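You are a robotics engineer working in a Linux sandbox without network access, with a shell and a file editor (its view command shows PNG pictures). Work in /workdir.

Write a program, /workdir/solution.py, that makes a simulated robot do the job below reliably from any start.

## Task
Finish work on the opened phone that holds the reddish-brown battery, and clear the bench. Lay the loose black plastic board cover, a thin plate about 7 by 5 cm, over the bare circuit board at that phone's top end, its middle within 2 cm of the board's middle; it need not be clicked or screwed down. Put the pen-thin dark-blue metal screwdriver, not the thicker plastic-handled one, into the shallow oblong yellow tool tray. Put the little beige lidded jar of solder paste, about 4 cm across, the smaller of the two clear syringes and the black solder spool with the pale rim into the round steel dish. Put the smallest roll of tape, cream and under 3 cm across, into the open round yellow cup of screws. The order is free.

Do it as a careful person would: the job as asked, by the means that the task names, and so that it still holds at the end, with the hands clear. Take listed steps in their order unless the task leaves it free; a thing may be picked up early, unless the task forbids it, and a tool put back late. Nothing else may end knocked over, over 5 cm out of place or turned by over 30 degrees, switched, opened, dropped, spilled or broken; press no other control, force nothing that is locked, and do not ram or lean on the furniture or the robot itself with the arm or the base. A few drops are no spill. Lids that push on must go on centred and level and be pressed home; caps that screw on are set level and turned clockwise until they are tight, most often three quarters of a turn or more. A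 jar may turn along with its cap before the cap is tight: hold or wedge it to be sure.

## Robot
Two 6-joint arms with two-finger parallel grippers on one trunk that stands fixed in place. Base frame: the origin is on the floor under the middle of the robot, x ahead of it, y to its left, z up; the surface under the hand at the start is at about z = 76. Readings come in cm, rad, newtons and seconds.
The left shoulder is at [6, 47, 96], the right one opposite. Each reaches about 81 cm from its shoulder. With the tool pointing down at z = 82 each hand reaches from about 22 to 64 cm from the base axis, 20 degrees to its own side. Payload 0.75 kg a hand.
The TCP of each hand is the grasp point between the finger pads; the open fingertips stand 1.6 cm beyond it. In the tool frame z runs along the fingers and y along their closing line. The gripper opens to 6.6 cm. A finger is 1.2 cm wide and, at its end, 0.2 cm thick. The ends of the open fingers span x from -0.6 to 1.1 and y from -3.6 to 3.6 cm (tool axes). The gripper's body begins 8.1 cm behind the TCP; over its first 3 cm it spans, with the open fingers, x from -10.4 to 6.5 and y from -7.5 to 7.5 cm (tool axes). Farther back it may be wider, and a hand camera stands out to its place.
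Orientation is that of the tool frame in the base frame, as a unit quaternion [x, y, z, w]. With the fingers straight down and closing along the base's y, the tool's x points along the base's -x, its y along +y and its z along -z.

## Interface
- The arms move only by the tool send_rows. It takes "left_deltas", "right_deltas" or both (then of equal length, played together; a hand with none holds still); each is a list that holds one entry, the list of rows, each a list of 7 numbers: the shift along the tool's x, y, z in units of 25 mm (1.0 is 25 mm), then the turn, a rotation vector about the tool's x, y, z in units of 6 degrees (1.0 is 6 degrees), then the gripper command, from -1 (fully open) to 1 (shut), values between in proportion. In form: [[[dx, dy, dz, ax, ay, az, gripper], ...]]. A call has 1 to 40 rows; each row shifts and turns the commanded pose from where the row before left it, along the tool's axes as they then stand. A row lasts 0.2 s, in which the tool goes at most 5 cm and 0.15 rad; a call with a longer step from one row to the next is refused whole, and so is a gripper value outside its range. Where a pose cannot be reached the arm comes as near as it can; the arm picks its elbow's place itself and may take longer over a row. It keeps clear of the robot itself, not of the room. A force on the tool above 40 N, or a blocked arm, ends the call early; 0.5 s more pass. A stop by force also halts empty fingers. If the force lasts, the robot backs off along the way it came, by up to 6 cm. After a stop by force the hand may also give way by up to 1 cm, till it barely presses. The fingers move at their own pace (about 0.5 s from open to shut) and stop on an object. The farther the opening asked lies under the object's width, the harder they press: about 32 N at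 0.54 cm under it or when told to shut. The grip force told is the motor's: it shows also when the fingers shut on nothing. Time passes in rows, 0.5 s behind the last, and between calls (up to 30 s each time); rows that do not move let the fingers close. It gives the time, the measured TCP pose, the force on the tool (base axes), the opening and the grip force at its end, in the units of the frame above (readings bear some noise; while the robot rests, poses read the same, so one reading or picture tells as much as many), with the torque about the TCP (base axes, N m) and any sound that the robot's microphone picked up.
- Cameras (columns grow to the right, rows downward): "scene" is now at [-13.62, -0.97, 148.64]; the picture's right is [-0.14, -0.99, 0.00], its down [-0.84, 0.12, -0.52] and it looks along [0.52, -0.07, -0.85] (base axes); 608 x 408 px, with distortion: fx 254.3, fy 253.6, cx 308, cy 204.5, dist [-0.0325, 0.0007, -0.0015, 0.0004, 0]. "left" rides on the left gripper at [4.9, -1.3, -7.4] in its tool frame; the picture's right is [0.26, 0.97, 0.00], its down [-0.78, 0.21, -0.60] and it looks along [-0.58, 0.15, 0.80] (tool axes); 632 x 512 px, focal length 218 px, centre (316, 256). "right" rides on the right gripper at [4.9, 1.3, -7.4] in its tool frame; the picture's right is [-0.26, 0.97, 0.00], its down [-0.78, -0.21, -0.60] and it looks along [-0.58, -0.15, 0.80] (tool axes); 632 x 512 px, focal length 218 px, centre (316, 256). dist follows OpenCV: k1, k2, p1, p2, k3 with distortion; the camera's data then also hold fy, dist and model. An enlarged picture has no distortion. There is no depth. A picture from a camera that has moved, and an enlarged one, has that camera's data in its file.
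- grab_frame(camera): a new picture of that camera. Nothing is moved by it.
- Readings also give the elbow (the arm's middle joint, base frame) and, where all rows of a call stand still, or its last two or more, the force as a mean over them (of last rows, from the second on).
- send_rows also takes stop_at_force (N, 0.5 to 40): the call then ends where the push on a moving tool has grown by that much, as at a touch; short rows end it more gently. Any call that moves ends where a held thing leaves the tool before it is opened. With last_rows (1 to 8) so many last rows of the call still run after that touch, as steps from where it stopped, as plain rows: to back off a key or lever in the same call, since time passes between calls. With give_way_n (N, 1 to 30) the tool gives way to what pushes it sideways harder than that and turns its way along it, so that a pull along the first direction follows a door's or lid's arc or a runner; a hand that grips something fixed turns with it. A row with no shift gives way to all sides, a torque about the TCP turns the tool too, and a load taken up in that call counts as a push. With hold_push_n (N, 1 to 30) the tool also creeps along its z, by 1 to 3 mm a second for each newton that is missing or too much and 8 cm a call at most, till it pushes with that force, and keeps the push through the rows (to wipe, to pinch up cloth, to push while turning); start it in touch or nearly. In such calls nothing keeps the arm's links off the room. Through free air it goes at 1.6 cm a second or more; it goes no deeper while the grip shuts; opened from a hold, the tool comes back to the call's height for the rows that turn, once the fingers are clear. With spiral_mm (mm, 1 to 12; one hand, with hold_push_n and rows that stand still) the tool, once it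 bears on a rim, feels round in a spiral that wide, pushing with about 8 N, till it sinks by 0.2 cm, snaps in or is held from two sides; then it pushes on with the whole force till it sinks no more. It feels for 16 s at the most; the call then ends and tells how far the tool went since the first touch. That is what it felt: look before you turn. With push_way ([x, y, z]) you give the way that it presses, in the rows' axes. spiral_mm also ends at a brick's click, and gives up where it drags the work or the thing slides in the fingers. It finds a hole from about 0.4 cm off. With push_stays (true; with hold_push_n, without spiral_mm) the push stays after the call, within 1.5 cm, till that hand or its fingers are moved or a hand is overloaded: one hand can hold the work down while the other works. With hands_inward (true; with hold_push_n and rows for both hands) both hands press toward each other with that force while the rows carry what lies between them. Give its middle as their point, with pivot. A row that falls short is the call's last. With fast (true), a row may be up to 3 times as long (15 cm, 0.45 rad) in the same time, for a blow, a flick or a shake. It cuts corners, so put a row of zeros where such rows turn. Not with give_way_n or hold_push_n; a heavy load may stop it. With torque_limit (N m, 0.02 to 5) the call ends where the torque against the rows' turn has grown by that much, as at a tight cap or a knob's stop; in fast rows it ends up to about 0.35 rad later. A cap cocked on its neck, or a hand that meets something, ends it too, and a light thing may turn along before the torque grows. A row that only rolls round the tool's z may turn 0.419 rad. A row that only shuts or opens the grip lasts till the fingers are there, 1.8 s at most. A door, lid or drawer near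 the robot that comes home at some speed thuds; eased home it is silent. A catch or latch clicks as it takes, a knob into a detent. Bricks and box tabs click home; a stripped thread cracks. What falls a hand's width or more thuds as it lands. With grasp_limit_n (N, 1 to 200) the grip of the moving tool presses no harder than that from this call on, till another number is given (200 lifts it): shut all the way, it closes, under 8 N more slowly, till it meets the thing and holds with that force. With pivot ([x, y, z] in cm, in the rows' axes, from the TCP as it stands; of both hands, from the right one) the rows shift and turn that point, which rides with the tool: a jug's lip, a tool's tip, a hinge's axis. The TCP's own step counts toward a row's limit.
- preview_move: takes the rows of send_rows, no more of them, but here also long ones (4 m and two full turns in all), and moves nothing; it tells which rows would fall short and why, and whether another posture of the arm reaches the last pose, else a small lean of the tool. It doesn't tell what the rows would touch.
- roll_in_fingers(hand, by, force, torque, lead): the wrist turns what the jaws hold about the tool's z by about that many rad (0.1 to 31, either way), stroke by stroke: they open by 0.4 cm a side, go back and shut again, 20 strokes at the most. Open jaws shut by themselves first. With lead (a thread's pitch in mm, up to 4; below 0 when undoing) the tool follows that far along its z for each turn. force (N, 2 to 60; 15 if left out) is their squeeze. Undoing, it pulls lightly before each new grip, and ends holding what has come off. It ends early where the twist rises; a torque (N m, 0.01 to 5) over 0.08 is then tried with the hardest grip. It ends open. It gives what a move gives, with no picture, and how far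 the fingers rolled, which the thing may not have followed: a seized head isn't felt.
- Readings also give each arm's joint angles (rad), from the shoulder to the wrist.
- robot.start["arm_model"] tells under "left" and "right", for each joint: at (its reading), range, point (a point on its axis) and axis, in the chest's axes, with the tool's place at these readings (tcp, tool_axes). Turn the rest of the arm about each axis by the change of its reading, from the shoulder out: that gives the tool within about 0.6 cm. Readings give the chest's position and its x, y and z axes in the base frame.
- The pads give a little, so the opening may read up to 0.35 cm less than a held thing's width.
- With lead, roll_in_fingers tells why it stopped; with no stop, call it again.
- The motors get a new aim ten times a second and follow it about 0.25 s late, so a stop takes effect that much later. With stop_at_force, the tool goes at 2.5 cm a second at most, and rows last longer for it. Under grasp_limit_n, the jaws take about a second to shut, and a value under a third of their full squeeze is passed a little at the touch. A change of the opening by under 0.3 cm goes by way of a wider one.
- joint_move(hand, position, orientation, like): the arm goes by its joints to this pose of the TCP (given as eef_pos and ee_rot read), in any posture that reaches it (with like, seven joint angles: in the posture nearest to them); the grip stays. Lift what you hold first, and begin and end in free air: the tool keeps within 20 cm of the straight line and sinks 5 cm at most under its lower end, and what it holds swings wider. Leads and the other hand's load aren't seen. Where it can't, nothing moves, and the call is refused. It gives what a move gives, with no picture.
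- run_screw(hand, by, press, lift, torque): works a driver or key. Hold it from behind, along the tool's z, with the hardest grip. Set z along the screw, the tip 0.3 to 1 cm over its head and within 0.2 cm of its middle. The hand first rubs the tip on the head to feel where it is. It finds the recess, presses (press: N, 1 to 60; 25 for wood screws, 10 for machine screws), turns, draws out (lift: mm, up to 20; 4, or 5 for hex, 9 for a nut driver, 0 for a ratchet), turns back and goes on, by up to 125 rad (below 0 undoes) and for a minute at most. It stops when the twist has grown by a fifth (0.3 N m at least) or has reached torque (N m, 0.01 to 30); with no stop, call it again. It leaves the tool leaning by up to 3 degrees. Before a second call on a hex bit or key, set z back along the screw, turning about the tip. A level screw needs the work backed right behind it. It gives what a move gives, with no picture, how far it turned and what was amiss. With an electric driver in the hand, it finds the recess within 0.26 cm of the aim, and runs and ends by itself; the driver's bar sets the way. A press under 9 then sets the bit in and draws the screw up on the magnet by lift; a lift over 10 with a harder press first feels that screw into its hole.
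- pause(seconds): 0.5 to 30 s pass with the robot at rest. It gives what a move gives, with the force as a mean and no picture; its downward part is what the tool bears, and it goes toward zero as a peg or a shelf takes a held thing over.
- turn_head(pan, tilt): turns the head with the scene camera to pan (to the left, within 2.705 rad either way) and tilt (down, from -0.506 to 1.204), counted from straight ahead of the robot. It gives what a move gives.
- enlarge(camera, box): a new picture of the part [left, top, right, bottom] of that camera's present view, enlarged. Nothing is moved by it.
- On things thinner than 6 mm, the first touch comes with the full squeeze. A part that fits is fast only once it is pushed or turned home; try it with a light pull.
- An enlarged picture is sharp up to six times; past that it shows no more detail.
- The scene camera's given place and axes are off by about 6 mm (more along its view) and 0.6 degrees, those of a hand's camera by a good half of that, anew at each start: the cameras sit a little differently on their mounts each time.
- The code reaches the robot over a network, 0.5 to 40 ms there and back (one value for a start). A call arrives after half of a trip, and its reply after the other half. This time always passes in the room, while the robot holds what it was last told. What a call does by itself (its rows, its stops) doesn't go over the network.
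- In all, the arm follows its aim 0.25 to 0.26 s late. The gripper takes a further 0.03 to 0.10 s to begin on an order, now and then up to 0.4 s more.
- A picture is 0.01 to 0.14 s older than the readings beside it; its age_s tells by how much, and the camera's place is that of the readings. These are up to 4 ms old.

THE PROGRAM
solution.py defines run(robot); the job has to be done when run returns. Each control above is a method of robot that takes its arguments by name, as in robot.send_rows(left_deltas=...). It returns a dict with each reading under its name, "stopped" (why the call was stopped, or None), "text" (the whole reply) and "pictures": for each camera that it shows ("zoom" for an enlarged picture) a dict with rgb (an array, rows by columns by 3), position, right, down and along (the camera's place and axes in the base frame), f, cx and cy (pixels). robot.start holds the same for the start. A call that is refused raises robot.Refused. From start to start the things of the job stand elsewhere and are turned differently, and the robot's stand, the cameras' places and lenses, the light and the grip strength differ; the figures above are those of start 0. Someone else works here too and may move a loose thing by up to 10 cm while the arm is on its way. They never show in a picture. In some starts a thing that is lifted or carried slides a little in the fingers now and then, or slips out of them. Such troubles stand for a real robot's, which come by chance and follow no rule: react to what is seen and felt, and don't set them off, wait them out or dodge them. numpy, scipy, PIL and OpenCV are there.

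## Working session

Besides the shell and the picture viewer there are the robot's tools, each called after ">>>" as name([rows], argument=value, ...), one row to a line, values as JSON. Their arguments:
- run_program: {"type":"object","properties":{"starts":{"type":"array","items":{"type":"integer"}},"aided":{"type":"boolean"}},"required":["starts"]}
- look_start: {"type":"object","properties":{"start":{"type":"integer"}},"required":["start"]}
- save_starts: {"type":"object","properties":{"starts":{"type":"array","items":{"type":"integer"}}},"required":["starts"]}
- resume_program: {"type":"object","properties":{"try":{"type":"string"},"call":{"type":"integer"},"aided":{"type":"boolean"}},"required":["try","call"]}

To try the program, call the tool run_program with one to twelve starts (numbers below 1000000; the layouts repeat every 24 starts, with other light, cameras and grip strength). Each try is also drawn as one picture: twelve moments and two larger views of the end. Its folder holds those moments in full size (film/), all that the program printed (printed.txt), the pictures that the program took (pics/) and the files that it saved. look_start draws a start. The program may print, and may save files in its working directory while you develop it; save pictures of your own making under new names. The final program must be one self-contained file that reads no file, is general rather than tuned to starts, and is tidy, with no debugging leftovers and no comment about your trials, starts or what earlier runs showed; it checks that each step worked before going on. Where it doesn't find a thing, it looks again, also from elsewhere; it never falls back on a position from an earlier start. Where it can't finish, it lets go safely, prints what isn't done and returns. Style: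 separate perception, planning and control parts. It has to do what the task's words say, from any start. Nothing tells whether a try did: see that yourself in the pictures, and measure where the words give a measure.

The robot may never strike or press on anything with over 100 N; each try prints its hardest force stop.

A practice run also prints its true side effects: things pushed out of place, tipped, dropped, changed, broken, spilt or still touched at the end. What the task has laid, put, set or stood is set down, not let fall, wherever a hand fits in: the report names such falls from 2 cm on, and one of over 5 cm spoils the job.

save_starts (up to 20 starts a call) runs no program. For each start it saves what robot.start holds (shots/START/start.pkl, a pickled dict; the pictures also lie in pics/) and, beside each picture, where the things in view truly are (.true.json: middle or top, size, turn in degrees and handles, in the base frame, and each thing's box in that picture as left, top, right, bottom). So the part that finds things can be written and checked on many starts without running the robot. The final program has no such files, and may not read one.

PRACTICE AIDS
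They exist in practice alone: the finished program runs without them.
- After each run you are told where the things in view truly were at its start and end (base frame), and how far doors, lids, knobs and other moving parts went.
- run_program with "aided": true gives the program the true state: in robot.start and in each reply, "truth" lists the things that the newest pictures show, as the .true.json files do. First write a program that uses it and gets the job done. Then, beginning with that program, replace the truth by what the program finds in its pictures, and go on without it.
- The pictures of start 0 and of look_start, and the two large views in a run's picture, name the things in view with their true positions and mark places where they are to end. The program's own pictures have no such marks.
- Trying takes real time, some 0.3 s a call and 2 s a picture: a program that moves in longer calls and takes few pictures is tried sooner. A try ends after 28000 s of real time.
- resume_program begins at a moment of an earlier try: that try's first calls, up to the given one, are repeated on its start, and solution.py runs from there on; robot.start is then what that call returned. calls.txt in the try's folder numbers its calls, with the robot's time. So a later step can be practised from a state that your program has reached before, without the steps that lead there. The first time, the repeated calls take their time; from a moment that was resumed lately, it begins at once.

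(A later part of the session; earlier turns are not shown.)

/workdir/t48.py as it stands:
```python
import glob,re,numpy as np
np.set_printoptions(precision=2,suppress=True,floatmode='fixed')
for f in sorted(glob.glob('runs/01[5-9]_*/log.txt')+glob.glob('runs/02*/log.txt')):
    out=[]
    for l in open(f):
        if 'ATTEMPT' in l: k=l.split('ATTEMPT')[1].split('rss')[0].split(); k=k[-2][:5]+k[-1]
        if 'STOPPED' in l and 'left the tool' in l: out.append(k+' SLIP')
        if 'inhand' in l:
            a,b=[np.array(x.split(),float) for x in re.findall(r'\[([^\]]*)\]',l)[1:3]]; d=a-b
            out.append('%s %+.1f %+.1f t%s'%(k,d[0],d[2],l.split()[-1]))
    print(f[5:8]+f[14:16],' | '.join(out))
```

>>> run_program(starts=[72,99,51,54,84,87], aided=true)

```text
start 72: the program ran to its end; ended at 403 s after 240 calls; force stops 0; side effects: none; picture: runs/025_start72/film.png
truly, at the start (base frame, cm): board cover middle [30.0, 4.0, 76.1], turned -90.0 degrees; opened phone middle [38.8, 10.8, 76.4], turned -125.0 degrees; solder paste jar middle [26.5, 12.0, 77.4], turned -90.0 degrees; steel dish middle [27.8, -6.1, 77.8], turned -167.0 degrees; precision screwdriver middle [40.2, 0.4, 76.5], turned 68.0 degrees; tool tray middle [41.8, -8.6, 76.7], turned -90.0 degrees; small syringe middle [50.8, 0.3, 77.5], turned -88.0 degrees; solder spool middle [54.6, 0.9, 77.5], turned -90.0 degrees; small tape roll middle [36.4, 0.3, 76.5], turned -89.0 degrees; screw cup middle [41.2, 23.7, 77.7], turned -90.0 degrees; earbud middle [37.0, 29.8, 104.9], turned -92.0 degrees; neckband pod middle [33.1, 31.0, 102.9], turned 138.0 degrees; earbud wire middle [36.9, 30.0, 110.2]; charging cable middle [40.8, 34.0, 104.4]; neckband earphones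 middle [34.2, 30.7, 118.6]; charging cable middle [47.0, 31.3, 109.8]
truly, at the end (base frame, cm): board cover middle [42.5, 7.2, 76.8], turned -125.0 degrees; opened phone middle [38.8, 10.8, 76.4], turned -125.0 degrees; solder paste jar middle [25.9, -5.3, 77.8], turned -21.0 degrees; steel dish middle [28.3, -5.5, 77.8], turned -159.0 degrees; precision screwdriver middle [41.5, -8.8, 77.2], turned 127.0 degrees; tool tray middle [41.8, -8.6, 76.7], turned -90.0 degrees; small syringe middle [29.0, -7.8, 76.8], turned -86.0 degrees; solder spool middle [29.7, -4.2, 77.9], turned -118.0 degrees; small tape roll middle [41.6, 23.9, 77.1], turned -50.0 degrees; screw cup middle [41.2, 23.6, 77.7], turned -90.0 degrees; neckband pod middle [33.1, 31.0, 102.9], turned 138.0 degrees; earbud middle [37.0, 29.8, 104.9], turned -92.0 degrees; neckband earphones middle [34.2, 30.7, 118.6]; earbud wire middle [36.9, 30.0, 110.2]; iron cord middle [26.2, -21.4, 75.6]; soldering iron middle [31.2, -38.4, 78.6], turned -110.0 degrees
truly, parts that move: syringe plunger slides from 0 (shut) to 25 (open) mm: -0 at the start, -0 to -0 on the way, 0 at the end; right bench drawer slides from 0 (shut) to 277 (open) mm: 0 at the start, 0 to 0 on the way, 0 at the end; phone power key slides from 0 (shut) to 1 (open) mm: -0 at the start, -0 to -0 on the way, -0 at the end
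All six things are in their places.
[1, 1, 1, 1, 1, 1]

start 99: the program ran to its end; ended at 416 s after 239 calls; force stops 0; side effects: none; picture: runs/025_start99/film.png
truly, at the start (base frame, cm): board cover middle [30.0, -6.0, 76.1], turned -90.0 degrees; opened phone middle [38.8, 0.8, 76.4], turned -125.0 degrees; steel dish middle [27.2, -15.4, 77.8], turned 0.0 degrees; precision screwdriver middle [40.2, -9.6, 76.5], turned 68.0 degrees; tool tray middle [41.8, -18.6, 76.7], turned -90.0 degrees; small syringe middle [50.7, -9.7, 77.5], turned -88.0 degrees; solder spool middle [54.6, -9.1, 77.5], turned -90.0 degrees; small tape roll middle [36.4, -9.7, 76.5], turned -89.0 degrees; screw cup middle [41.2, 13.7, 77.7], turned -90.0 degrees; earbud wire middle [36.9, 20.0, 110.2]; earbud middle [37.0, 19.8, 104.9], turned -92.0 degrees; neckband pod middle [33.1, 21.0, 102.9], turned 138.0 degrees; neckband earphones middle [34.2, 20.7, 118.6]; charging cable middle [40.8, 24.0, 104.4]; charging cable middle [47.0, 21.3, 109.8]; open charger box middle [45.0, -34.0, 83.1], turned -98.0 degrees
truly, at the end (base frame, cm): board cover middle [42.7, -2.5, 76.8], turned -125.0 degrees; opened phone middle [38.8, 0.8, 76.4], turned -125.0 degrees; solder paste jar middle [25.1, -14.2, 77.8], turned -77.0 degrees; steel dish middle [27.6, -14.9, 77.8], turned 3.0 degrees; precision screwdriver middle [41.6, -18.8, 77.2], turned 127.0 degrees; tool tray middle [41.8, -18.6, 76.7], turned -90.0 degrees; small syringe middle [28.0, -17.0, 76.8], turned -93.0 degrees; solder spool middle [29.2, -13.8, 78.3], turned -153.0 degrees; small tape roll middle [41.9, 13.7, 76.9], turned -139.0 degrees; screw cup middle [41.2, 13.7, 77.7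], turned -90.0 degrees; neckband pod middle [33.1, 21.0, 102.9], turned 138.0 degrees; earbud middle [37.0, 19.8, 104.9], turned -92.0 degrees; neckband earphones middle [34.2, 20.7, 118.6]; earbud wire middle [36.9, 20.0, 110.2]; lid middle [25.1, -14.2, 78.9], turned -77.0 degrees; neckband pod middle [36.8, 20.0, 117.2], turned -180.0 degrees
truly, parts that move: heat dial turns from -110 (shut) to 110 (open) degrees: -110 at the start, -110 to -110 on the way, -110 at the end; syringe plunger slides from 0 (shut) to 25 (open) mm: -0 at the start, -0 to -0 on the way, -0 at the end; right bench drawer slides from 0 (shut) to 277 (open) mm: 0 at the start, 0 to 0 on the way, 0 at the end
All six things are in their places.
[1, 1, 1, 1, 1, 1]

start 51: the program ran to its end; ended at 511 s after 297 calls; force stops 0; side effects: none; picture: runs/025_start51/film.png
truly, at the start (base frame, cm): board cover middle [30.0, -6.0, 76.1], turned -90.0 degrees; opened phone middle [38.8, 0.8, 76.4], turned -125.0 degrees; solder paste jar middle [26.5, 2.0, 77.4], turned -90.0 degrees; steel dish middle [27.2, -15.4, 77.8], turned 0.0 degrees; precision screwdriver middle [40.2, -9.6, 76.5], turned 68.0 degrees; tool tray middle [41.8, -18.6, 76.7], turned -90.0 degrees; small syringe middle [50.7, -9.7, 77.5], turned -88.0 degrees; solder spool middle [54.6, -9.1, 77.5], turned -90.0 degrees; small tape roll middle [36.4, -9.7, 76.5], turned -89.0 degrees; screw cup middle [41.2, 13.7, 77.7], turned -90.0 degrees; neckband pod middle [33.1, 21.0, 102.9], turned 138.0 degrees; earbud middle [37.0, 19.8, 104.9], turned -92.0 degrees; charging cable middle [40.8, 24.0, 104.4]; neckband pod middle [36.8, 20.0, 117.2], turned -180.0 degrees; neckband earphones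 middle [34.2, 20.7, 118.6]; lid middle [39.2, -25.7, 80.5], turned 75.0 degrees
truly, at the end (base frame, cm): board cover middle [42.7, -1.5, 77.1], turned -129.0 degrees; opened phone middle [38.8, 1.8, 76.4], turned -129.0 degrees; solder paste jar middle [29.0, -15.2, 77.8], turned -49.0 degrees; steel dish middle [26.6, -15.4, 77.8], turned 5.0 degrees; precision screwdriver middle [41.6, -18.7, 77.2], turned 127.0 degrees; tool tray middle [41.8, -18.6, 76.7], turned -90.0 degrees; small syringe middle [27.2, -17.7, 76.8], turned -89.0 degrees; solder spool middle [25.0, -14.4, 77.9], turned -6.0 degrees; small tape roll middle [41.6, 13.6, 77.0], turned -128.0 degrees; screw cup middle [41.0, 13.5, 77.7], turned -90.0 degrees; neckband pod middle [33.1, 21.0, 102.9], turned 138.0 degrees; earbud middle [37.0, 19.8, 104.9], turned -92.0 degrees; neckband earphones middle [34.2, 20.7, 118.6]; earbud wire middle [36.9, 20.0, 110.2]; neckband pod middle [36.8, 20.0, 117.2], turned -180.0 degrees; syringe plunger middle [25.8, -17.8, 76.9], slid to 0.0 (shut 0.0, open 2.5)
truly, parts that move: station power switch turns from 12 (shut) to -12 (open) degrees: 12 at the start, 12 to 12 on the way, 12 at the end; heat dial turns from -110 (shut) to 110 (open) degrees: -110 at the start, -110 to -110 on the way, -110 at the end; tweezer leg turns from 0 (shut) to 2 (open) degrees: -0 at the start, -0 to -0 on the way, -0 at the end; tweezer leg turns from 0 (shut) to 2 (open) degrees: -0 at the start, -0 to -0 on the way, -0 at the end; syringe plunger slides from 0 (shut) to 25 (open) mm: -0 at the start, -0 to -0 on the way, 0 at the end; right bench drawer slides from 0 (shut) to 277 (open) mm: 0 at the start, 0 to 0 on the way, 0 at the end
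All six things are in their places.
[1, 1, 3, 1, 1, 1]

start 54: the program ran to its end; ended at 417 s after 242 calls; force stops 0; side effects: none; picture: runs/025_start54/film.png
truly, at the start (base frame, cm): board cover middle [30.0, 4.0, 76.1], turned -90.0 degrees; opened phone middle [38.8, 10.8, 76.4], turned -125.0 degrees; solder paste jar middle [26.5, 12.0, 77.4], turned -90.0 degrees; steel dish middle [28.3, -5.7, 77.8], turned -5.0 degrees; precision screwdriver middle [40.2, 0.4, 76.5], turned 68.0 degrees; tool tray middle [41.8, -8.6, 76.7], turned -90.0 degrees; small syringe middle [50.8, 0.3, 77.5], turned -88.0 degrees; solder spool middle [54.6, 0.9, 77.5], turned -90.0 degrees; small tape roll middle [36.4, 0.3, 76.5], turned -89.0 degrees; screw cup middle [41.2, 23.7, 77.7], turned -90.0 degrees; earbud middle [37.0, 29.8, 104.9], turned -92.0 degrees; neckband pod middle [33.1, 31.0, 102.9], turned 138.0 degrees; earbud wire middle [36.9, 30.0, 110.2]; lid middle [39.2, -15.7, 80.5], turned 75.0 degrees; charging cable middle [40.8, 34.0, 104.4]; flux tub middle [39.2, -15.7, 79.4], turned 75.0 degrees
truly, at the end (base frame, cm): board cover middle [42.5, 7.3, 77.0], turned -124.0 degrees; opened phone middle [38.8, 10.8, 76.4], turned -125.0 degrees; solder paste jar middle [26.6, -4.6, 77.8], turned -75.0 degrees; steel dish middle [28.7, -5.4, 77.8], turned -1.0 degrees; precision screwdriver middle [41.9, -8.7, 77.2], turned 126.0 degrees; tool tray middle [41.8, -8.6, 76.7], turned -90.0 degrees; small syringe middle [29.2, -7.7, 76.8], turned -93.0 degrees; solder spool middle [30.5, -4.0, 78.3], turned -140.0 degrees; small tape roll middle [41.4, 23.5, 77.0], turned -52.0 degrees; screw cup middle [41.1, 23.6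, 77.7], turned -91.0 degrees; neckband pod middle [33.1, 31.0, 102.9], turned 138.0 degrees; iron cord middle [26.2, -21.4, 75.6]; soldering iron middle [31.2, -38.4, 78.6], turned -110.0 degrees; charging cable middle [40.8, 34.0, 104.4]; phone plug middle [31.2, 29.6, 76.3], turned 2.0 degrees; lid middle [26.6, -4.6, 78.9], turned -75.0 degrees
truly, parts that move: syringe plunger slides from 0 (shut) to 25 (open) mm: -0 at the start, -0 to -0 on the way, 0 at the end; right bench drawer slides from 0 (shut) to 277 (open) mm: 0 at the start, 0 to 0 on the way, 0 at the end; phone power key slides from 0 (shut) to 1 (open) mm: -0 at the start, -0 to -0 on the way, -0 at the end
All six things are in their places.
[1, 1, 1, 1, 1, 1]

start 84: the program ran to its end; ended at 409 s after 241 calls; force stops 0; side effects: none; picture: runs/025_start84/film.png
truly, at the start (base frame, cm): board cover middle [30.0, 4.0, 76.1], turned -90.0 degrees; opened phone middle [38.8, 10.8, 76.4], turned -125.0 degrees; solder paste jar middle [26.5, 12.0, 77.4], turned -90.0 degrees; steel dish middle [27.9, -6.7, 77.8], turned 0.0 degrees; precision screwdriver middle [40.2, 0.4, 76.5], turned 68.0 degrees; tool tray middle [41.8, -8.6, 76.7], turned -90.0 degrees; small syringe middle [50.8, 0.3, 77.5], turned -88.0 degrees; solder spool middle [54.6, 0.9, 77.5], turned -90.0 degrees; small tape roll middle [36.4, 0.3, 76.5], turned -89.0 degrees; screw cup middle [41.2, 23.7, 77.7], turned -90.0 degrees; earbud wire middle [36.9, 30.0, 110.2]; earbud middle [37.0, 29.8, 104.9], turned -92.0 degrees; neckband pod middle [36.8, 30.0, 117.2], turned -180.0 degrees; neckband pod middle [33.1, 31.0, 102.9], turned 138.0 degrees; neckband earphones middle [34.2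, 30.7, 118.6]; charging cable middle [40.8, 34.0, 104.4]
truly, at the end (base frame, cm): board cover middle [42.5, 7.3, 76.8], turned -125.0 degrees; opened phone middle [38.8, 10.8, 76.4], turned -125.0 degrees; solder paste jar middle [30.2, -6.7, 77.8], turned -150.0 degrees; steel dish middle [27.8, -6.8, 77.8], turned 0.0 degrees; precision screwdriver middle [41.6, -8.6, 77.2], turned 126.0 degrees; tool tray middle [41.8, -8.6, 76.7], turned -90.0 degrees; small syringe middle [28.1, -9.1, 76.9], turned -93.0 degrees; solder spool middle [25.6, -6.4, 77.9], turned 18.0 degrees; small tape roll middle [42.0, 23.9, 76.9], turned -15.0 degrees; screw cup middle [41.2, 23.6, 77.7], turned -90.0 degrees; neckband pod middle [33.1, 31.0, 102.9], turned 138.0 degrees; iron cord middle [26.2, -21.4, 75.6]; charging cable middle [40.8, 34.0, 104.4]; soldering iron middle [31.2, -38.4, 78.6], turned -110.0 degrees; phone plug middle [31.2, 29.6, 76.3], turned 2.0 degrees; syringe plunger middle [26.7, -9.0, 77.0], slid to 0.0 (shut 0.0, open 2.5)
truly, parts that move: syringe plunger slides from 0 (shut) to 25 (open) mm: -0 at the start, -0 to -0 on the way, 0 at the end; right bench drawer slides from 0 (shut) to 277 (open) mm: 0 at the start, 0 to 0 on the way, 0 at the end; phone power key slides from 0 (shut) to 1 (open) mm: -0 at the start, -0 to -0 on the way, -0 at the end
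All six things are in their places.
[1, 1, 1, 1, 1, 1]

start 87: the program ran to its end; ended at 416 s after 240 calls; force stops 0; side effects: none; picture: runs/025_start87/film.png
truly, at the start (base frame, cm): board cover middle [30.0, 4.0, 76.1], turned -90.0 degrees; opened phone middle [38.8, 10.8, 76.4], turned -125.0 degrees; solder paste jar middle [26.5, 12.0, 77.4], turned -90.0 degrees; steel dish middle [27.8, -5.5, 77.8], turned 170.0 degrees; precision screwdriver middle [40.2, 0.4, 76.5], turned 68.0 degrees; tool tray middle [41.8, -8.6, 76.7], turned -90.0 degrees; solder spool middle [54.6, 0.9, 77.5], turned -90.0 degrees; small tape roll middle [36.4, 0.3, 76.5], turned -89.0 degrees; screw cup middle [41.2, 23.7, 77.7], turned -90.0 degrees; neckband pod middle [33.1, 31.0, 102.9], turned 138.0 degrees; earbud middle [37.0, 29.8, 104.9], turned -92.0 degrees; earbud wire middle [36.9, 30.0, 110.2]; charging cable middle [40.8, 34.0, 104.4]; neckband earphones middle [34.2, 30.7, 118.6]; charging cable middle [47.1, 32.2, 107.0]; charging cable middle [47.0, 31.3, 109.8]
truly, at the end (base frame, cm): board cover middle [42.3, 7.0, 76.8], turned -125.0 degrees; opened phone middle [38.8, 10.8, 76.4], turned -125.0 degrees; solder paste jar middle [33.1, -5.2, 77.8], turned -151.0 degrees; steel dish middle [30.7, -5.1, 77.8], turned 171.0 degrees; precision screwdriver middle [41.6, -8.8, 77.2], turned 126.0 degrees; tool tray middle [41.8, -8.6, 76.7], turned -90.0 degrees; small syringe middle [31.2, -7.4, 76.8], turned -95.0 degrees; solder spool middle [29.1, -4.3, 77.9], turned 18.0 degrees; small tape roll middle [42.0, 24.3, 77.1], turned -49.0 degrees; screw cup middle [41.2, 23.7, 77.7], turned -90.0 degrees; neckband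 pod middle [33.1, 31.0, 102.9], turned 138.0 degrees; earbud middle [37.0, 29.8, 104.9], turned -92.0 degrees; neckband earphones middle [34.2, 30.7, 118.6]; earbud wire middle [36.9, 30.0, 110.2]; iron cord middle [26.2, -21.4, 75.6]; charging cable middle [40.8, 34.0, 104.4]
truly, parts that move: syringe plunger slides from 0 (shut) to 25 (open) mm: -0 at the start, -0 to -0 on the way, -0 at the end; right bench drawer slides from 0 (shut) to 277 (open) mm: 0 at the start, 0 to 0 on the way, 0 at the end; phone power key slides from 0 (shut) to 1 (open) mm: -0 at the start, -0 to -0 on the way, -0 at the end
All six things are in their places.
[1, 1, 1, 1, 1, 1]
```

```bash
cd /workdir; grep -E "found1? steel|ATTEMPT" runs/025_start87/log.txt | cut -c1-110; f(){ awk -v a=$2 -v b=$3 '{n=substr($1,2)+0; if(n>=a&&n<=b)print}' runs/$1/log.txt | grep -E "PLAN|grip.*\(0|TROUBLE in at|STOPPED|inhand|SOUND|FORCED|found (board|opened)|confirm" | cut -c1-220; }; f 025_start51 111 205; python3 t48.py | tail -6
```

```text
[46 42]   found1 steel dish [27.74 -5.51 76.  ] yaw 0.0 pitch 0.0 sc 0.71 [0.71, 0.07]
[46 42] ATTEMPT screwdriver 1 rss 216 peak 233
[80 111]   found steel dish [27.76 -5.53 76.  ] yaw 0.0 pitch 0.0 sc 0.71 [0.71]
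[80 111] ATTEMPT small tape roll 1 rss 289 peak 506
[112 180]   found steel dish [30.52 -5.47 76.  ] yaw 0.0 pitch 0.0 sc 0.75 [0.75]
[112 180] ATTEMPT board cover 1 rss 357 peak 506
[145 238]   found steel dish [30.52 -5.45 76.  ] yaw 0.0 pitch 0.0 sc 0.75 [0.75]
[145 238] ATTEMPT small syringe 1 rss 372 peak 506
[177 300]   found steel dish [30.44 -5.51 76.  ] yaw 0.0 pitch 0.0 sc 0.75 [0.75]
[177 300] ATTEMPT solder paste jar 1 rss 355 peak 506
[209 357]   found steel dish [30.46 -5.53 76.  ] yaw 0.0 pitch 0.0 sc 0.57 [0.57]
[209 357] ATTEMPT solder spool 1 rss 370 peak 506
[240 416]   found steel dish [30.64 -5.09 76.  ] yaw 0.0 pitch 0.0 sc 0.45 [0.45]
[113 206]   confirm board cover [29.84 -6.01 76.  ] yaw 90.0 pitch 0.0 sc 0.60 | from board cover [29.82 -6.   76.  ] yaw 90.0 pitch 0.0 sc 0.63 [(113, [30.0, -6.0, 76.1], -90.0, 0)] 0.0s
[115 208]   confirm board cover [29.82 -6.03 76.  ] yaw 90.0 pitch 0.0 sc 0.58 | from board cover [29.84 -6.01 76.  ] yaw 90.0 pitch 0.0 sc 0.60 [(115, [30.0, -6.0, 76.1], -90.0, 0)] 0.0s
[119 214]   grip right (0, 32) -> 4.93 30.8 [29.68 -5.67 77.63] tilt 10.7->89 xh -89.8 F [-11.0, -12.5, 11.8]
[121 218] STOPPED send_rows stopped in row 13 (right hand): the held thing left the tool; the commanded pose is now the measured one
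[123 220]   grip right (0, 32) -> 0.0 21.6 [38.61 -3.7  81.25] tilt 9.1->68 xh -115.2 F [-7.5, -9.8, -2.6]
[127 225] TROUBLE in attempt : the right arm stopped: stopped in row 13 (right hand): the held thing left the tool; the commanded pose is now the measured one
[140 234]   found opened phone [38.67  0.72 76.  ] yaw 324.9 pitch 0.0 sc 0.44 [0.44]
[140 234]   found board cover [37.85 -4.17 76.72] yaw 72.2 pitch 11.3 sc 0.42 [0.42]
[140 234] PLAN board cover right costs 2.79 2.13 pick [37.49 -4.25 78.21] tilt 21.3->75 xh -108.0 put [42.79 -2.28 78.69] tilt 10.0->54 xh -125.1 [ 4.06 -3.1   1.2 ] 0.9s
[143 259]   confirm board cover [37.95 -4.22 76.72] yaw 70.9 pitch 11.3 sc 0.48 | from board cover [37.85 -4.17 76.72] yaw 72.2 pitch 11.3 sc 0.42 [(143, [38.1, -4.2, 76.8], -108.0, 10)] 0.1s
[145 262]   confirm board cover [37.88 -4.43 76.72] yaw 70.9 pitch 11.3 sc 0.40 | from board cover [37.95 -4.22 76.72] yaw 70.9 pitch 11.3 sc 0.48 [(145, [38.1, -4.2, 76.8], -108.0, 10)] 0.0s
[150 268]   grip right (0, 32) -> 0.0 22.5 [37.91 -4.29 78.32] tilt 22.0->73 xh -109.8 F [-0.4, -2.0, 7.4]
[153 272] TROUBLE in attempt : the fingers got no good hold of the board cover
[166 284]   found opened phone [38.7   1.76 76.  ] yaw 320.4 pitch 0.0 sc 0.45 [0.45, 0.26]
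[166 284]   found board cover [35.94 -2.86 76.46] yaw 65.7 pitch 7.3 sc 0.52 [0.52]
[166 284] PLAN small syringe right costs 0.02 1.62 pick [49.83 -9.66 78.88] tilt 20.4->2 xh -177.6 put [ 27.3  -17.59  77.85] tilt 10.0->-94 xh 175.2 [-0.3  -2.4   0.65] 2.9s
[169 309]   confirm small syringe [49.69 -9.69 77.55] yaw 2.4 pitch 20.4 sc 0.61 | from small syringe [49.74 -9.67 77.55] yaw 2.4 pitch 20.4 sc 0.70 [(169, [50.7, -9.7, 77.5], -88.0, 19)] 0.0s
[171 311]   confirm small syringe [49.81 -9.66 77.55] yaw 2.4 pitch 20.4 sc 0.70 | from small syringe [49.69 -9.69 77.55] yaw 2.4 pitch 20.4 sc 0.61 [(171, [50.7, -9.7, 77.5], -88.0, 19)] 0.0s
[175 316]   grip right (0, 32) -> 0.74 31.1 [49.8  -9.71 79.04] tilt 20.6->2 xh -177.4 F [1.0, 0.1, 2.9]
[178 322]   inhand true [-0.43 -0.05  1.6 ] expected [-0.17 -0.    1.35] -95.0 13
[178 322]   confirm steel dish [ 27.09 -15.39  76.  ] yaw 0.0 pitch 0.0 sc 0.69 | from steel dish [ 27.03 -15.35  76.  ] yaw 0.0 pitch 0.0 sc 0.78 [(178, [27.2, -15.4, 77.8], 0.0, 0)] 0.0s
[198 340]   found opened phone [38.7   1.76 76.  ] yaw 320.4 pitch 0.0 sc 0.45 [0.45, 0.25]
[198 340]   found board cover [35.81 -2.85 76.64] yaw 66.6 pitch 9.8 sc 0.48 [0.48]
[198 340] PLAN solder paste jar right costs 0.03 0.94 pick [26.1   2.2  79.35] tilt 0.0->0 xh -36.0 put [ 29.28 -15.5   79.5 ] tilt 0.0->0 xh 0.0 [2.4  0.   0.15] 3.0s
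[201 364]   confirm solder paste jar [26.36  2.   76.  ] yaw 0.0 pitch 0.0 sc 0.69 | from solder paste jar [26.38  2.   76.  ] yaw 0.0 pitch 0.0 sc 0.61 [(201, [26.5, 2.0, 77.4], -90.0, 0)] 0.0s
[203 366]   confirm solder paste jar [26.34  2.02 76.  ] yaw 0.0 pitch 0.0 sc 0.67 | from solder paste jar [26.36  2.   76.  ] yaw 0.0 pitch 0.0 sc 0.69 [(203, [26.5, 2.0, 77.4], -90.0, 0)] 0.0s
02551 screw1 +0.1 +0.0 t1 | roll1 -0.1 +0.1 t24 | cover1 SLIP | syrin1 -0.3 +0.2 t13 | jar1 +0.2 +0.0 t0 | spool1 -0.3 -0.2 t0 | cover3 -0.2 -0.0 t1
02554 screw1 +0.2 -0.0 t9 | roll1 -0.0 +0.1 t24 | cover1 +0.0 +0.0 t1 | syrin1 +0.3 +0.2 t30 | jar1 -0.1 -0.0 t0 | spool1 -0.5 -0.1 t1
02572 screw1 +0.1 +0.1 t10 | roll1 +0.1 +0.4 t22 | cover1 +0.0 -0.0 t0 | syrin1 +0.1 +0.3 t25 | jar1 +0.0 +0.0 t1 | spool1 -0.5 +0.0 t1
02584 screw1 +0.2 +0.1 t5 | roll1 -0.2 -0.0 t12 | cover1 -0.1 -0.1 t0 | syrin1 +0.3 +0.2 t42 | jar1 -0.1 +0.1 t1 | spool1 -0.4 -0.2 t0
02587 screw1 +0.2 +0.0 t2 | roll1 -0.2 +0.2 t24 | cover1 -0.2 -0.1 t1 | syrin1 +0.3 +0.1 t37 | jar1 -0.1 +0.1 t0 | spool1 -0.4 -0.2 t0
02599 screw1 +0.2 +0.0 t1 | roll1 -0.1 +0.1 t12 | cover1 -0.3 +0.0 t0 | syrin1 +0.1 +0.1 t15 | jar1 -0.0 +0.1 t0 | spool1 -0.4 -0.1 t1
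```

```bash
cd /workdir; ls; wc -l src/*.py core.py; cat build.py; cat stub.py; cat harness.py
```

```text
__pycache__
build.py
core.py
d10.py
dev.py
e1.py
e2.py
e3.py
e4.py
e5.py
e6.py
ed.py
fr.py
harness.py
lk.py
mkset.py
pics
plot.py
reg0.py
rp.py
runs
set.pkl
shots
solution.py
src
src_old1
src_old2
src_old3
st.py
start0
stub.py
t1.py
t10.py
t11.py
t12.py
t13.py
t14.py
t15.py
t16.py
t17.py
t18.py
t19.py
t2.py
t20.py
t21.py
t22.py
t23.py
t24.py
t25.py
t26.py
t27.py
t28.py
t29.py
t3.py
t30.py
t31.py
t32.py
t33.py
t34.py
t35.py
t36.py
t37.py
t38.py
t39.py
t4.py
t40.py
t41.py
t42.py
t43.py
t44.py
t45.py
t46.py
t47.py
t48.py
t49.py
t5.py
t50.py
t51.py
t52.py
t53.py
t6.py
t7.py
t8.py
t9.py
truth.py
v
   126 src/a_head.py
   298 src/b_views.py
    77 src/c_edges.py
   140 src/d_kinds.py
   259 src/e_find.py
   100 src/f_hand.py
   169 src/g_model.py
   343 src/h_plan.py
   255 src/i_control.py
   259 src/j_job.py
  2026 core.py
  4052 total
import glob,sys
src=''.join(open(f).read() for f in sorted(glob.glob('/workdir/src/[a-y]_*.py')))
open('/workdir/core.py','w').write(src)
import sys
sys.path.insert(0,'/workdir')
import harness
def run(robot):
    harness.run(robot)
"""dev harness: logging round core.py"""
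import sys, time, pickle, os, traceback, importlib.util
import numpy as np, cv2
np.set_printoptions(precision=2,suppress=True,linewidth=200)
def load():
    spec=importlib.util.spec_from_file_location('core','/workdir/core.py'); C=importlib.util.module_from_spec(spec); sys.modules['core']=C; spec.loader.exec_module(C); return C
def describe(T):
    z=T[:3,2]; return '%s tilt %.1f->%d xh %.1f'%(T[:3,3].round(2),np.degrees(np.arccos(np.clip(-z[2],-1,1))),np.degrees(np.arctan2(z[1],z[0])),np.degrees(np.arctan2(T[1,0],T[0,0])))
def th(t): return 'None' if t is None else '%s %s yaw %.1f pitch %.1f sc %.2f'%(t.kind.name,t.position.round(2),np.degrees(t.yaw),np.degrees(t.pitch),t.score)
def pack(v): return (cv2.imencode('.jpg',v.rgb,[1,97,cv2.IMWRITE_JPEG_SAMPLING_FACTOR,cv2.IMWRITE_JPEG_SAMPLING_FACTOR_444])[1],v.lens,v.pose,cv2.imencode('.png',v.free)[1])
NAMES={'board cover','opened phone','solder paste jar','steel dish','precision screwdriver','tool tray','solder spool','small tape roll','screw cup','small syringe'}
TRUE={n:n for n in NAMES}; TRUE['screwdriver']='precision screwdriver'
MID={'board cover':[0,0,.1],'screwdriver':[0,0,0],'small syringe':[0.8,0,0],'small tape roll':[0,0,.55],'solder spool':[0,0,1.15],'solder paste jar':[0,0,1.45]}
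class Spy:
    def __init__(s,robot,log): s._r=robot; s._log=log; s.n=0; s.t=0; s.truth={}; s.start=robot.start; s.Refused=robot.Refused
    def __getattr__(s,name):
        f=getattr(s._r,name)
        def call(**k):
            s.n+=1
            try: r=f(**k)
            except s._r.Refused as e: s._log('REFUSED',name,e); raise
            s.t=r.get('t',s.t)
            for t in r.get('truth') or []:
                if 'centre' in t: s.truth[t['name']]=(s.n,t)
            if r.get('stopped'): s._log('STOPPED',name,r['stopped'])
            for line in r.get('text','').splitlines():
                if 'sound' in line.lower() or 'hear' in line.lower(): s._log('SOUND',line[:200])
            return r
        return call
def instrument(C,robot):
    out=open('log.txt','w',buffering=1); store=open('store.pkl','wb')
    def log(*a): print('[%d %.0f]'%(spy.n,spy.t),*a,file=out)
    def keep(**k): pickle.dump(dict(k,n=spy.n),store); store.flush()
    spy=Spy(robot,log); state={'survey':0}
    def wrap(cls,name,after=None,before=None):
        f=getattr(cls,name)
        def g(*a,**k):
            if before: before(*a,**k)
            t=time.process_time()
            try: r=f(*a,**k)
            except C.Trouble as e: log('TROUBLE in',name,':',e); raise
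            if after: after(r,time.process_time()-t,*a,**k)
            return r
        setattr(cls,name,g)
    def follow(r,t,arm,way,*a,**k):
        g=np.asarray(way)[-1]; p=arm.pose
        log('  move',arm.name,describe(g),'off',(p[:3,3]-g[:3,3]).round(2),np.degrees(C.turn_vector(p[:3,:3]@g[:3,:3].T)).round(1),'F',arm.reading('ft_force'),'gap',arm.gap)
        keep(what='move',hand=arm.name,cmd=arm.nominal.inverse(arm.command)[0],q=arm.joints,q0=state['q0'],aim=arm.model.inverse(g)[0],bias=arm.bias,fr=arm.friction,touch=a[1:] and a[1],F=arm.reading('ft_force'))
    wrap(C.Arm,'follow',follow,lambda arm,*a,**k:state.update(q0=arm.joints))
    wrap(C.HandCamera,'calibrate',lambda r,t,c:log('mount',c.arm.name,(c.mount-c.given_mount)[:3,3],'%.1fs'%t))
    wrap(C.Arm,'set_gap',lambda r,t,arm,*a,**k:log('  grip',arm.name,a,'->',arm.gap,arm.reading('gripper_force'),describe(arm.pose),'F',arm.reading('ft_force')))
    def looked(r,t,cam,survey,load=None):
        arm=cam.arm; fixed=bool(cam.fixes) and cam.fixes[-1] is not state.get(arm.name); state[arm.name]=cam.fixes[-1]
        res=C.pose_gap(cam.fixes[-1][1],arm.model.forward(cam.fixes[-1][0])[0]); jump=C.pose_gap(state['before'],arm.pose)
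        log('  look',arm.name,'' if fixed else 'PREDICTED',getattr(C.register,'info',None),'jump %.2f %.1f res %.2f %.1f'%(jump[0],np.degrees(jump[1]),res[0],np.degrees(res[1])),'at',describe(arm.pose),'%.1fs'%t)
        T={k:v[1] for k,v in spy.truth.items() if v[0]==spy.n}; tf=state.get('transfer'); hold=None if tf is None else tf.hold
        if hold is not None and TRUE[tf.kind.name] in T:
            x=T[TRUE[tf.kind.name]]; log('  inhand true',C.carry(C.inverse(arm.pose),x['centre']).round(2),'expected',C.carry(hold,MID[tf.kind.name]).round(2),x.get('yaw'),x.get('tilt'))
        keep(what='look',hand=arm.name,view=pack(r.view),free=cv2.imencode('.png',r.view.free)[1],ok=fixed,gap=arm.gap,mount=cam.mount,tool=arm.pose,survey=state['survey'],truth=T,hold=hold,kind=tf and tf.kind.name)
    wrap(C.HandCamera,'look',looked,lambda cam,*a,**k:state.update(before=cam.arm.pose))
    wrap(C.Transfer,'run',None,lambda tf:state.update(transfer=tf))
    wrap(C.Job,'search',lambda r,t,j,k:r.score<k.least and log('  UNSURE',th(r)))
    wrap(C.Job,'attempt',None,lambda j,k:log('ATTEMPT',k.name,j.tries[k],rss()))
    wrap(C.Job,'report',lambda r,t,j:(log('TRIES',[v for v in j.tries.values()],[(k.name,str(v)) for k,v in j.troubles.items()]),print([v for v in j.tries.values()])))
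    def tr(t):
        c=[(v[0],v[1]['centre'],v[1].get('yaw'),v[1].get('tilt')) for k,v in spy.truth.items() if t is not None and k.split()[-1]==t.kind.name.split()[-1] and k in NAMES]
        return c or ''
    def seen(tag):
        def after(r,t,gl,a,*b,**k):
            log('  '+tag,th(r),'| from',th(a) if hasattr(a,'kind') else a.name,tr(r),'%.1fs'%t)
            if r is not None: keep(what='seen',tag=tag,kind=r.kind.name,position=r.position,yaw=r.yaw,pitch=r.pitch,score=r.score)
            elif hasattr(a,'kind'): keep(what='seen',tag='missed',kind=a.kind.name,position=a.position,yaw=a.yaw,pitch=a.pitch,score=0)
        return after
    wrap(C.Glance,'sightings',lambda r,t,gl,k,sv:log('  sightings',[th(x) for x in r]))
    for n in ('confirm',):
        if hasattr(C.Glance,n): wrap(C.Glance,n,seen(n))
    def surveyed(r,t,sv,left,right,*a):
        state['survey']+=1; keep(what='survey',views=[pack(left),pack(right)],index=state['survey'],truth={k:v[1] for k,v in spy.truth.items() if v[0]>=spy.n-12}); log('SURVEY',state['survey'],'gain',sv.gain,'%.1fs'%t)
    wrap(C.Survey,'__init__',surveyed)
    f0=C.Survey.find
    def find(sv,kind):
        new=kind not in sv.things; r=f0(sv,kind)
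        if new: log('  found'+('' if sv is not sv.first else '1'),th(r) if r else kind.name+' NONE',[round(float(x.score),2) for x in sv.sightings(kind)])
        return r
    C.Survey.find=find
    wrap(C.Head,'first_look',lambda r,t,h:(keep(what='room',points=r[0].astype(np.float16)),log('head error',h.error.round(4),len(r[0]),'%.1fs'%t)))
    def planned(r,t,pl,*a):
        log('PLAN',r.thing.kind.name,r.arm.name,'costs %.2f %.2f'%(r.pick.cost,r.put.cost),'pick',describe(r.pick.tool),'put',describe(r.put.tool),r.put.thing[:3,3]-r.target.position,'%.1fs'%t)
    wrap(C.Planner,'plan',planned)
    if os.path.exists('/workdir/only.txt'):
        only=open('/workdir/only.txt').read().split(); C.TARGETS={k:v for k,v in C.TARGETS.items() if any(n in k.name for n in only)}
    if os.path.exists('/workdir/slip.txt'):
        prob,most,*names=open('/workdir/slip.txt').read().split(); prob=float(prob); C.MOST_TRIES=int(most)
        rng=np.random.default_rng(int(1e4*abs(robot.start['left_eef_pos'][0])+1e2*abs(robot.start['right_eef_pos'][1]))); done=set(); bo=C.Transfer.bring_over
        def bring_over(tf,way):
            if tf.kind in done or rng.random()>prob or names and not any(n in tf.kind.name for n in names): done.add(tf.kind); return bo(tf,way)
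            done.add(tf.kind); i=int(rng.uniform(0.2,0.9)*len(way)); arm=tf.arm
            arm.follow(way[:3],C.CARRY_PACE,True); arm.follow(way[2:i+1],C.CARRY_PACE); tf.aim=tf.plan.put.tool
            log('FORCED SLIP',tf.kind.name,i,len(way),(arm.pose@tf.hold)[:3,3]); arm.set_gap(min(tf.grip.width+1.5,6.6))
            arm.follow(way[i:i+3],C.CARRY_PACE) if way[i+1,2,3]>=way[i,2,3]-0.3 else None
            raise C.Trouble('forced slip')
        C.Transfer.bring_over=bring_over
    pickle.dump({k:v for k,v in robot.start.items()},open('start.pkl','wb'))
    C.dev_log=log
    return spy
def run(robot,entry=None):
    C=load(); spy=instrument(C,robot); t=time.time()
    try: (entry or (lambda C,r:C.run(r)))(C,spy)
    except Exception: C.dev_log(traceback.format_exc()); print(traceback.format_exc()[-600:])
    C.dev_log('END real %.0f cpu %.0f'%(time.time()-t,time.process_time()))
```

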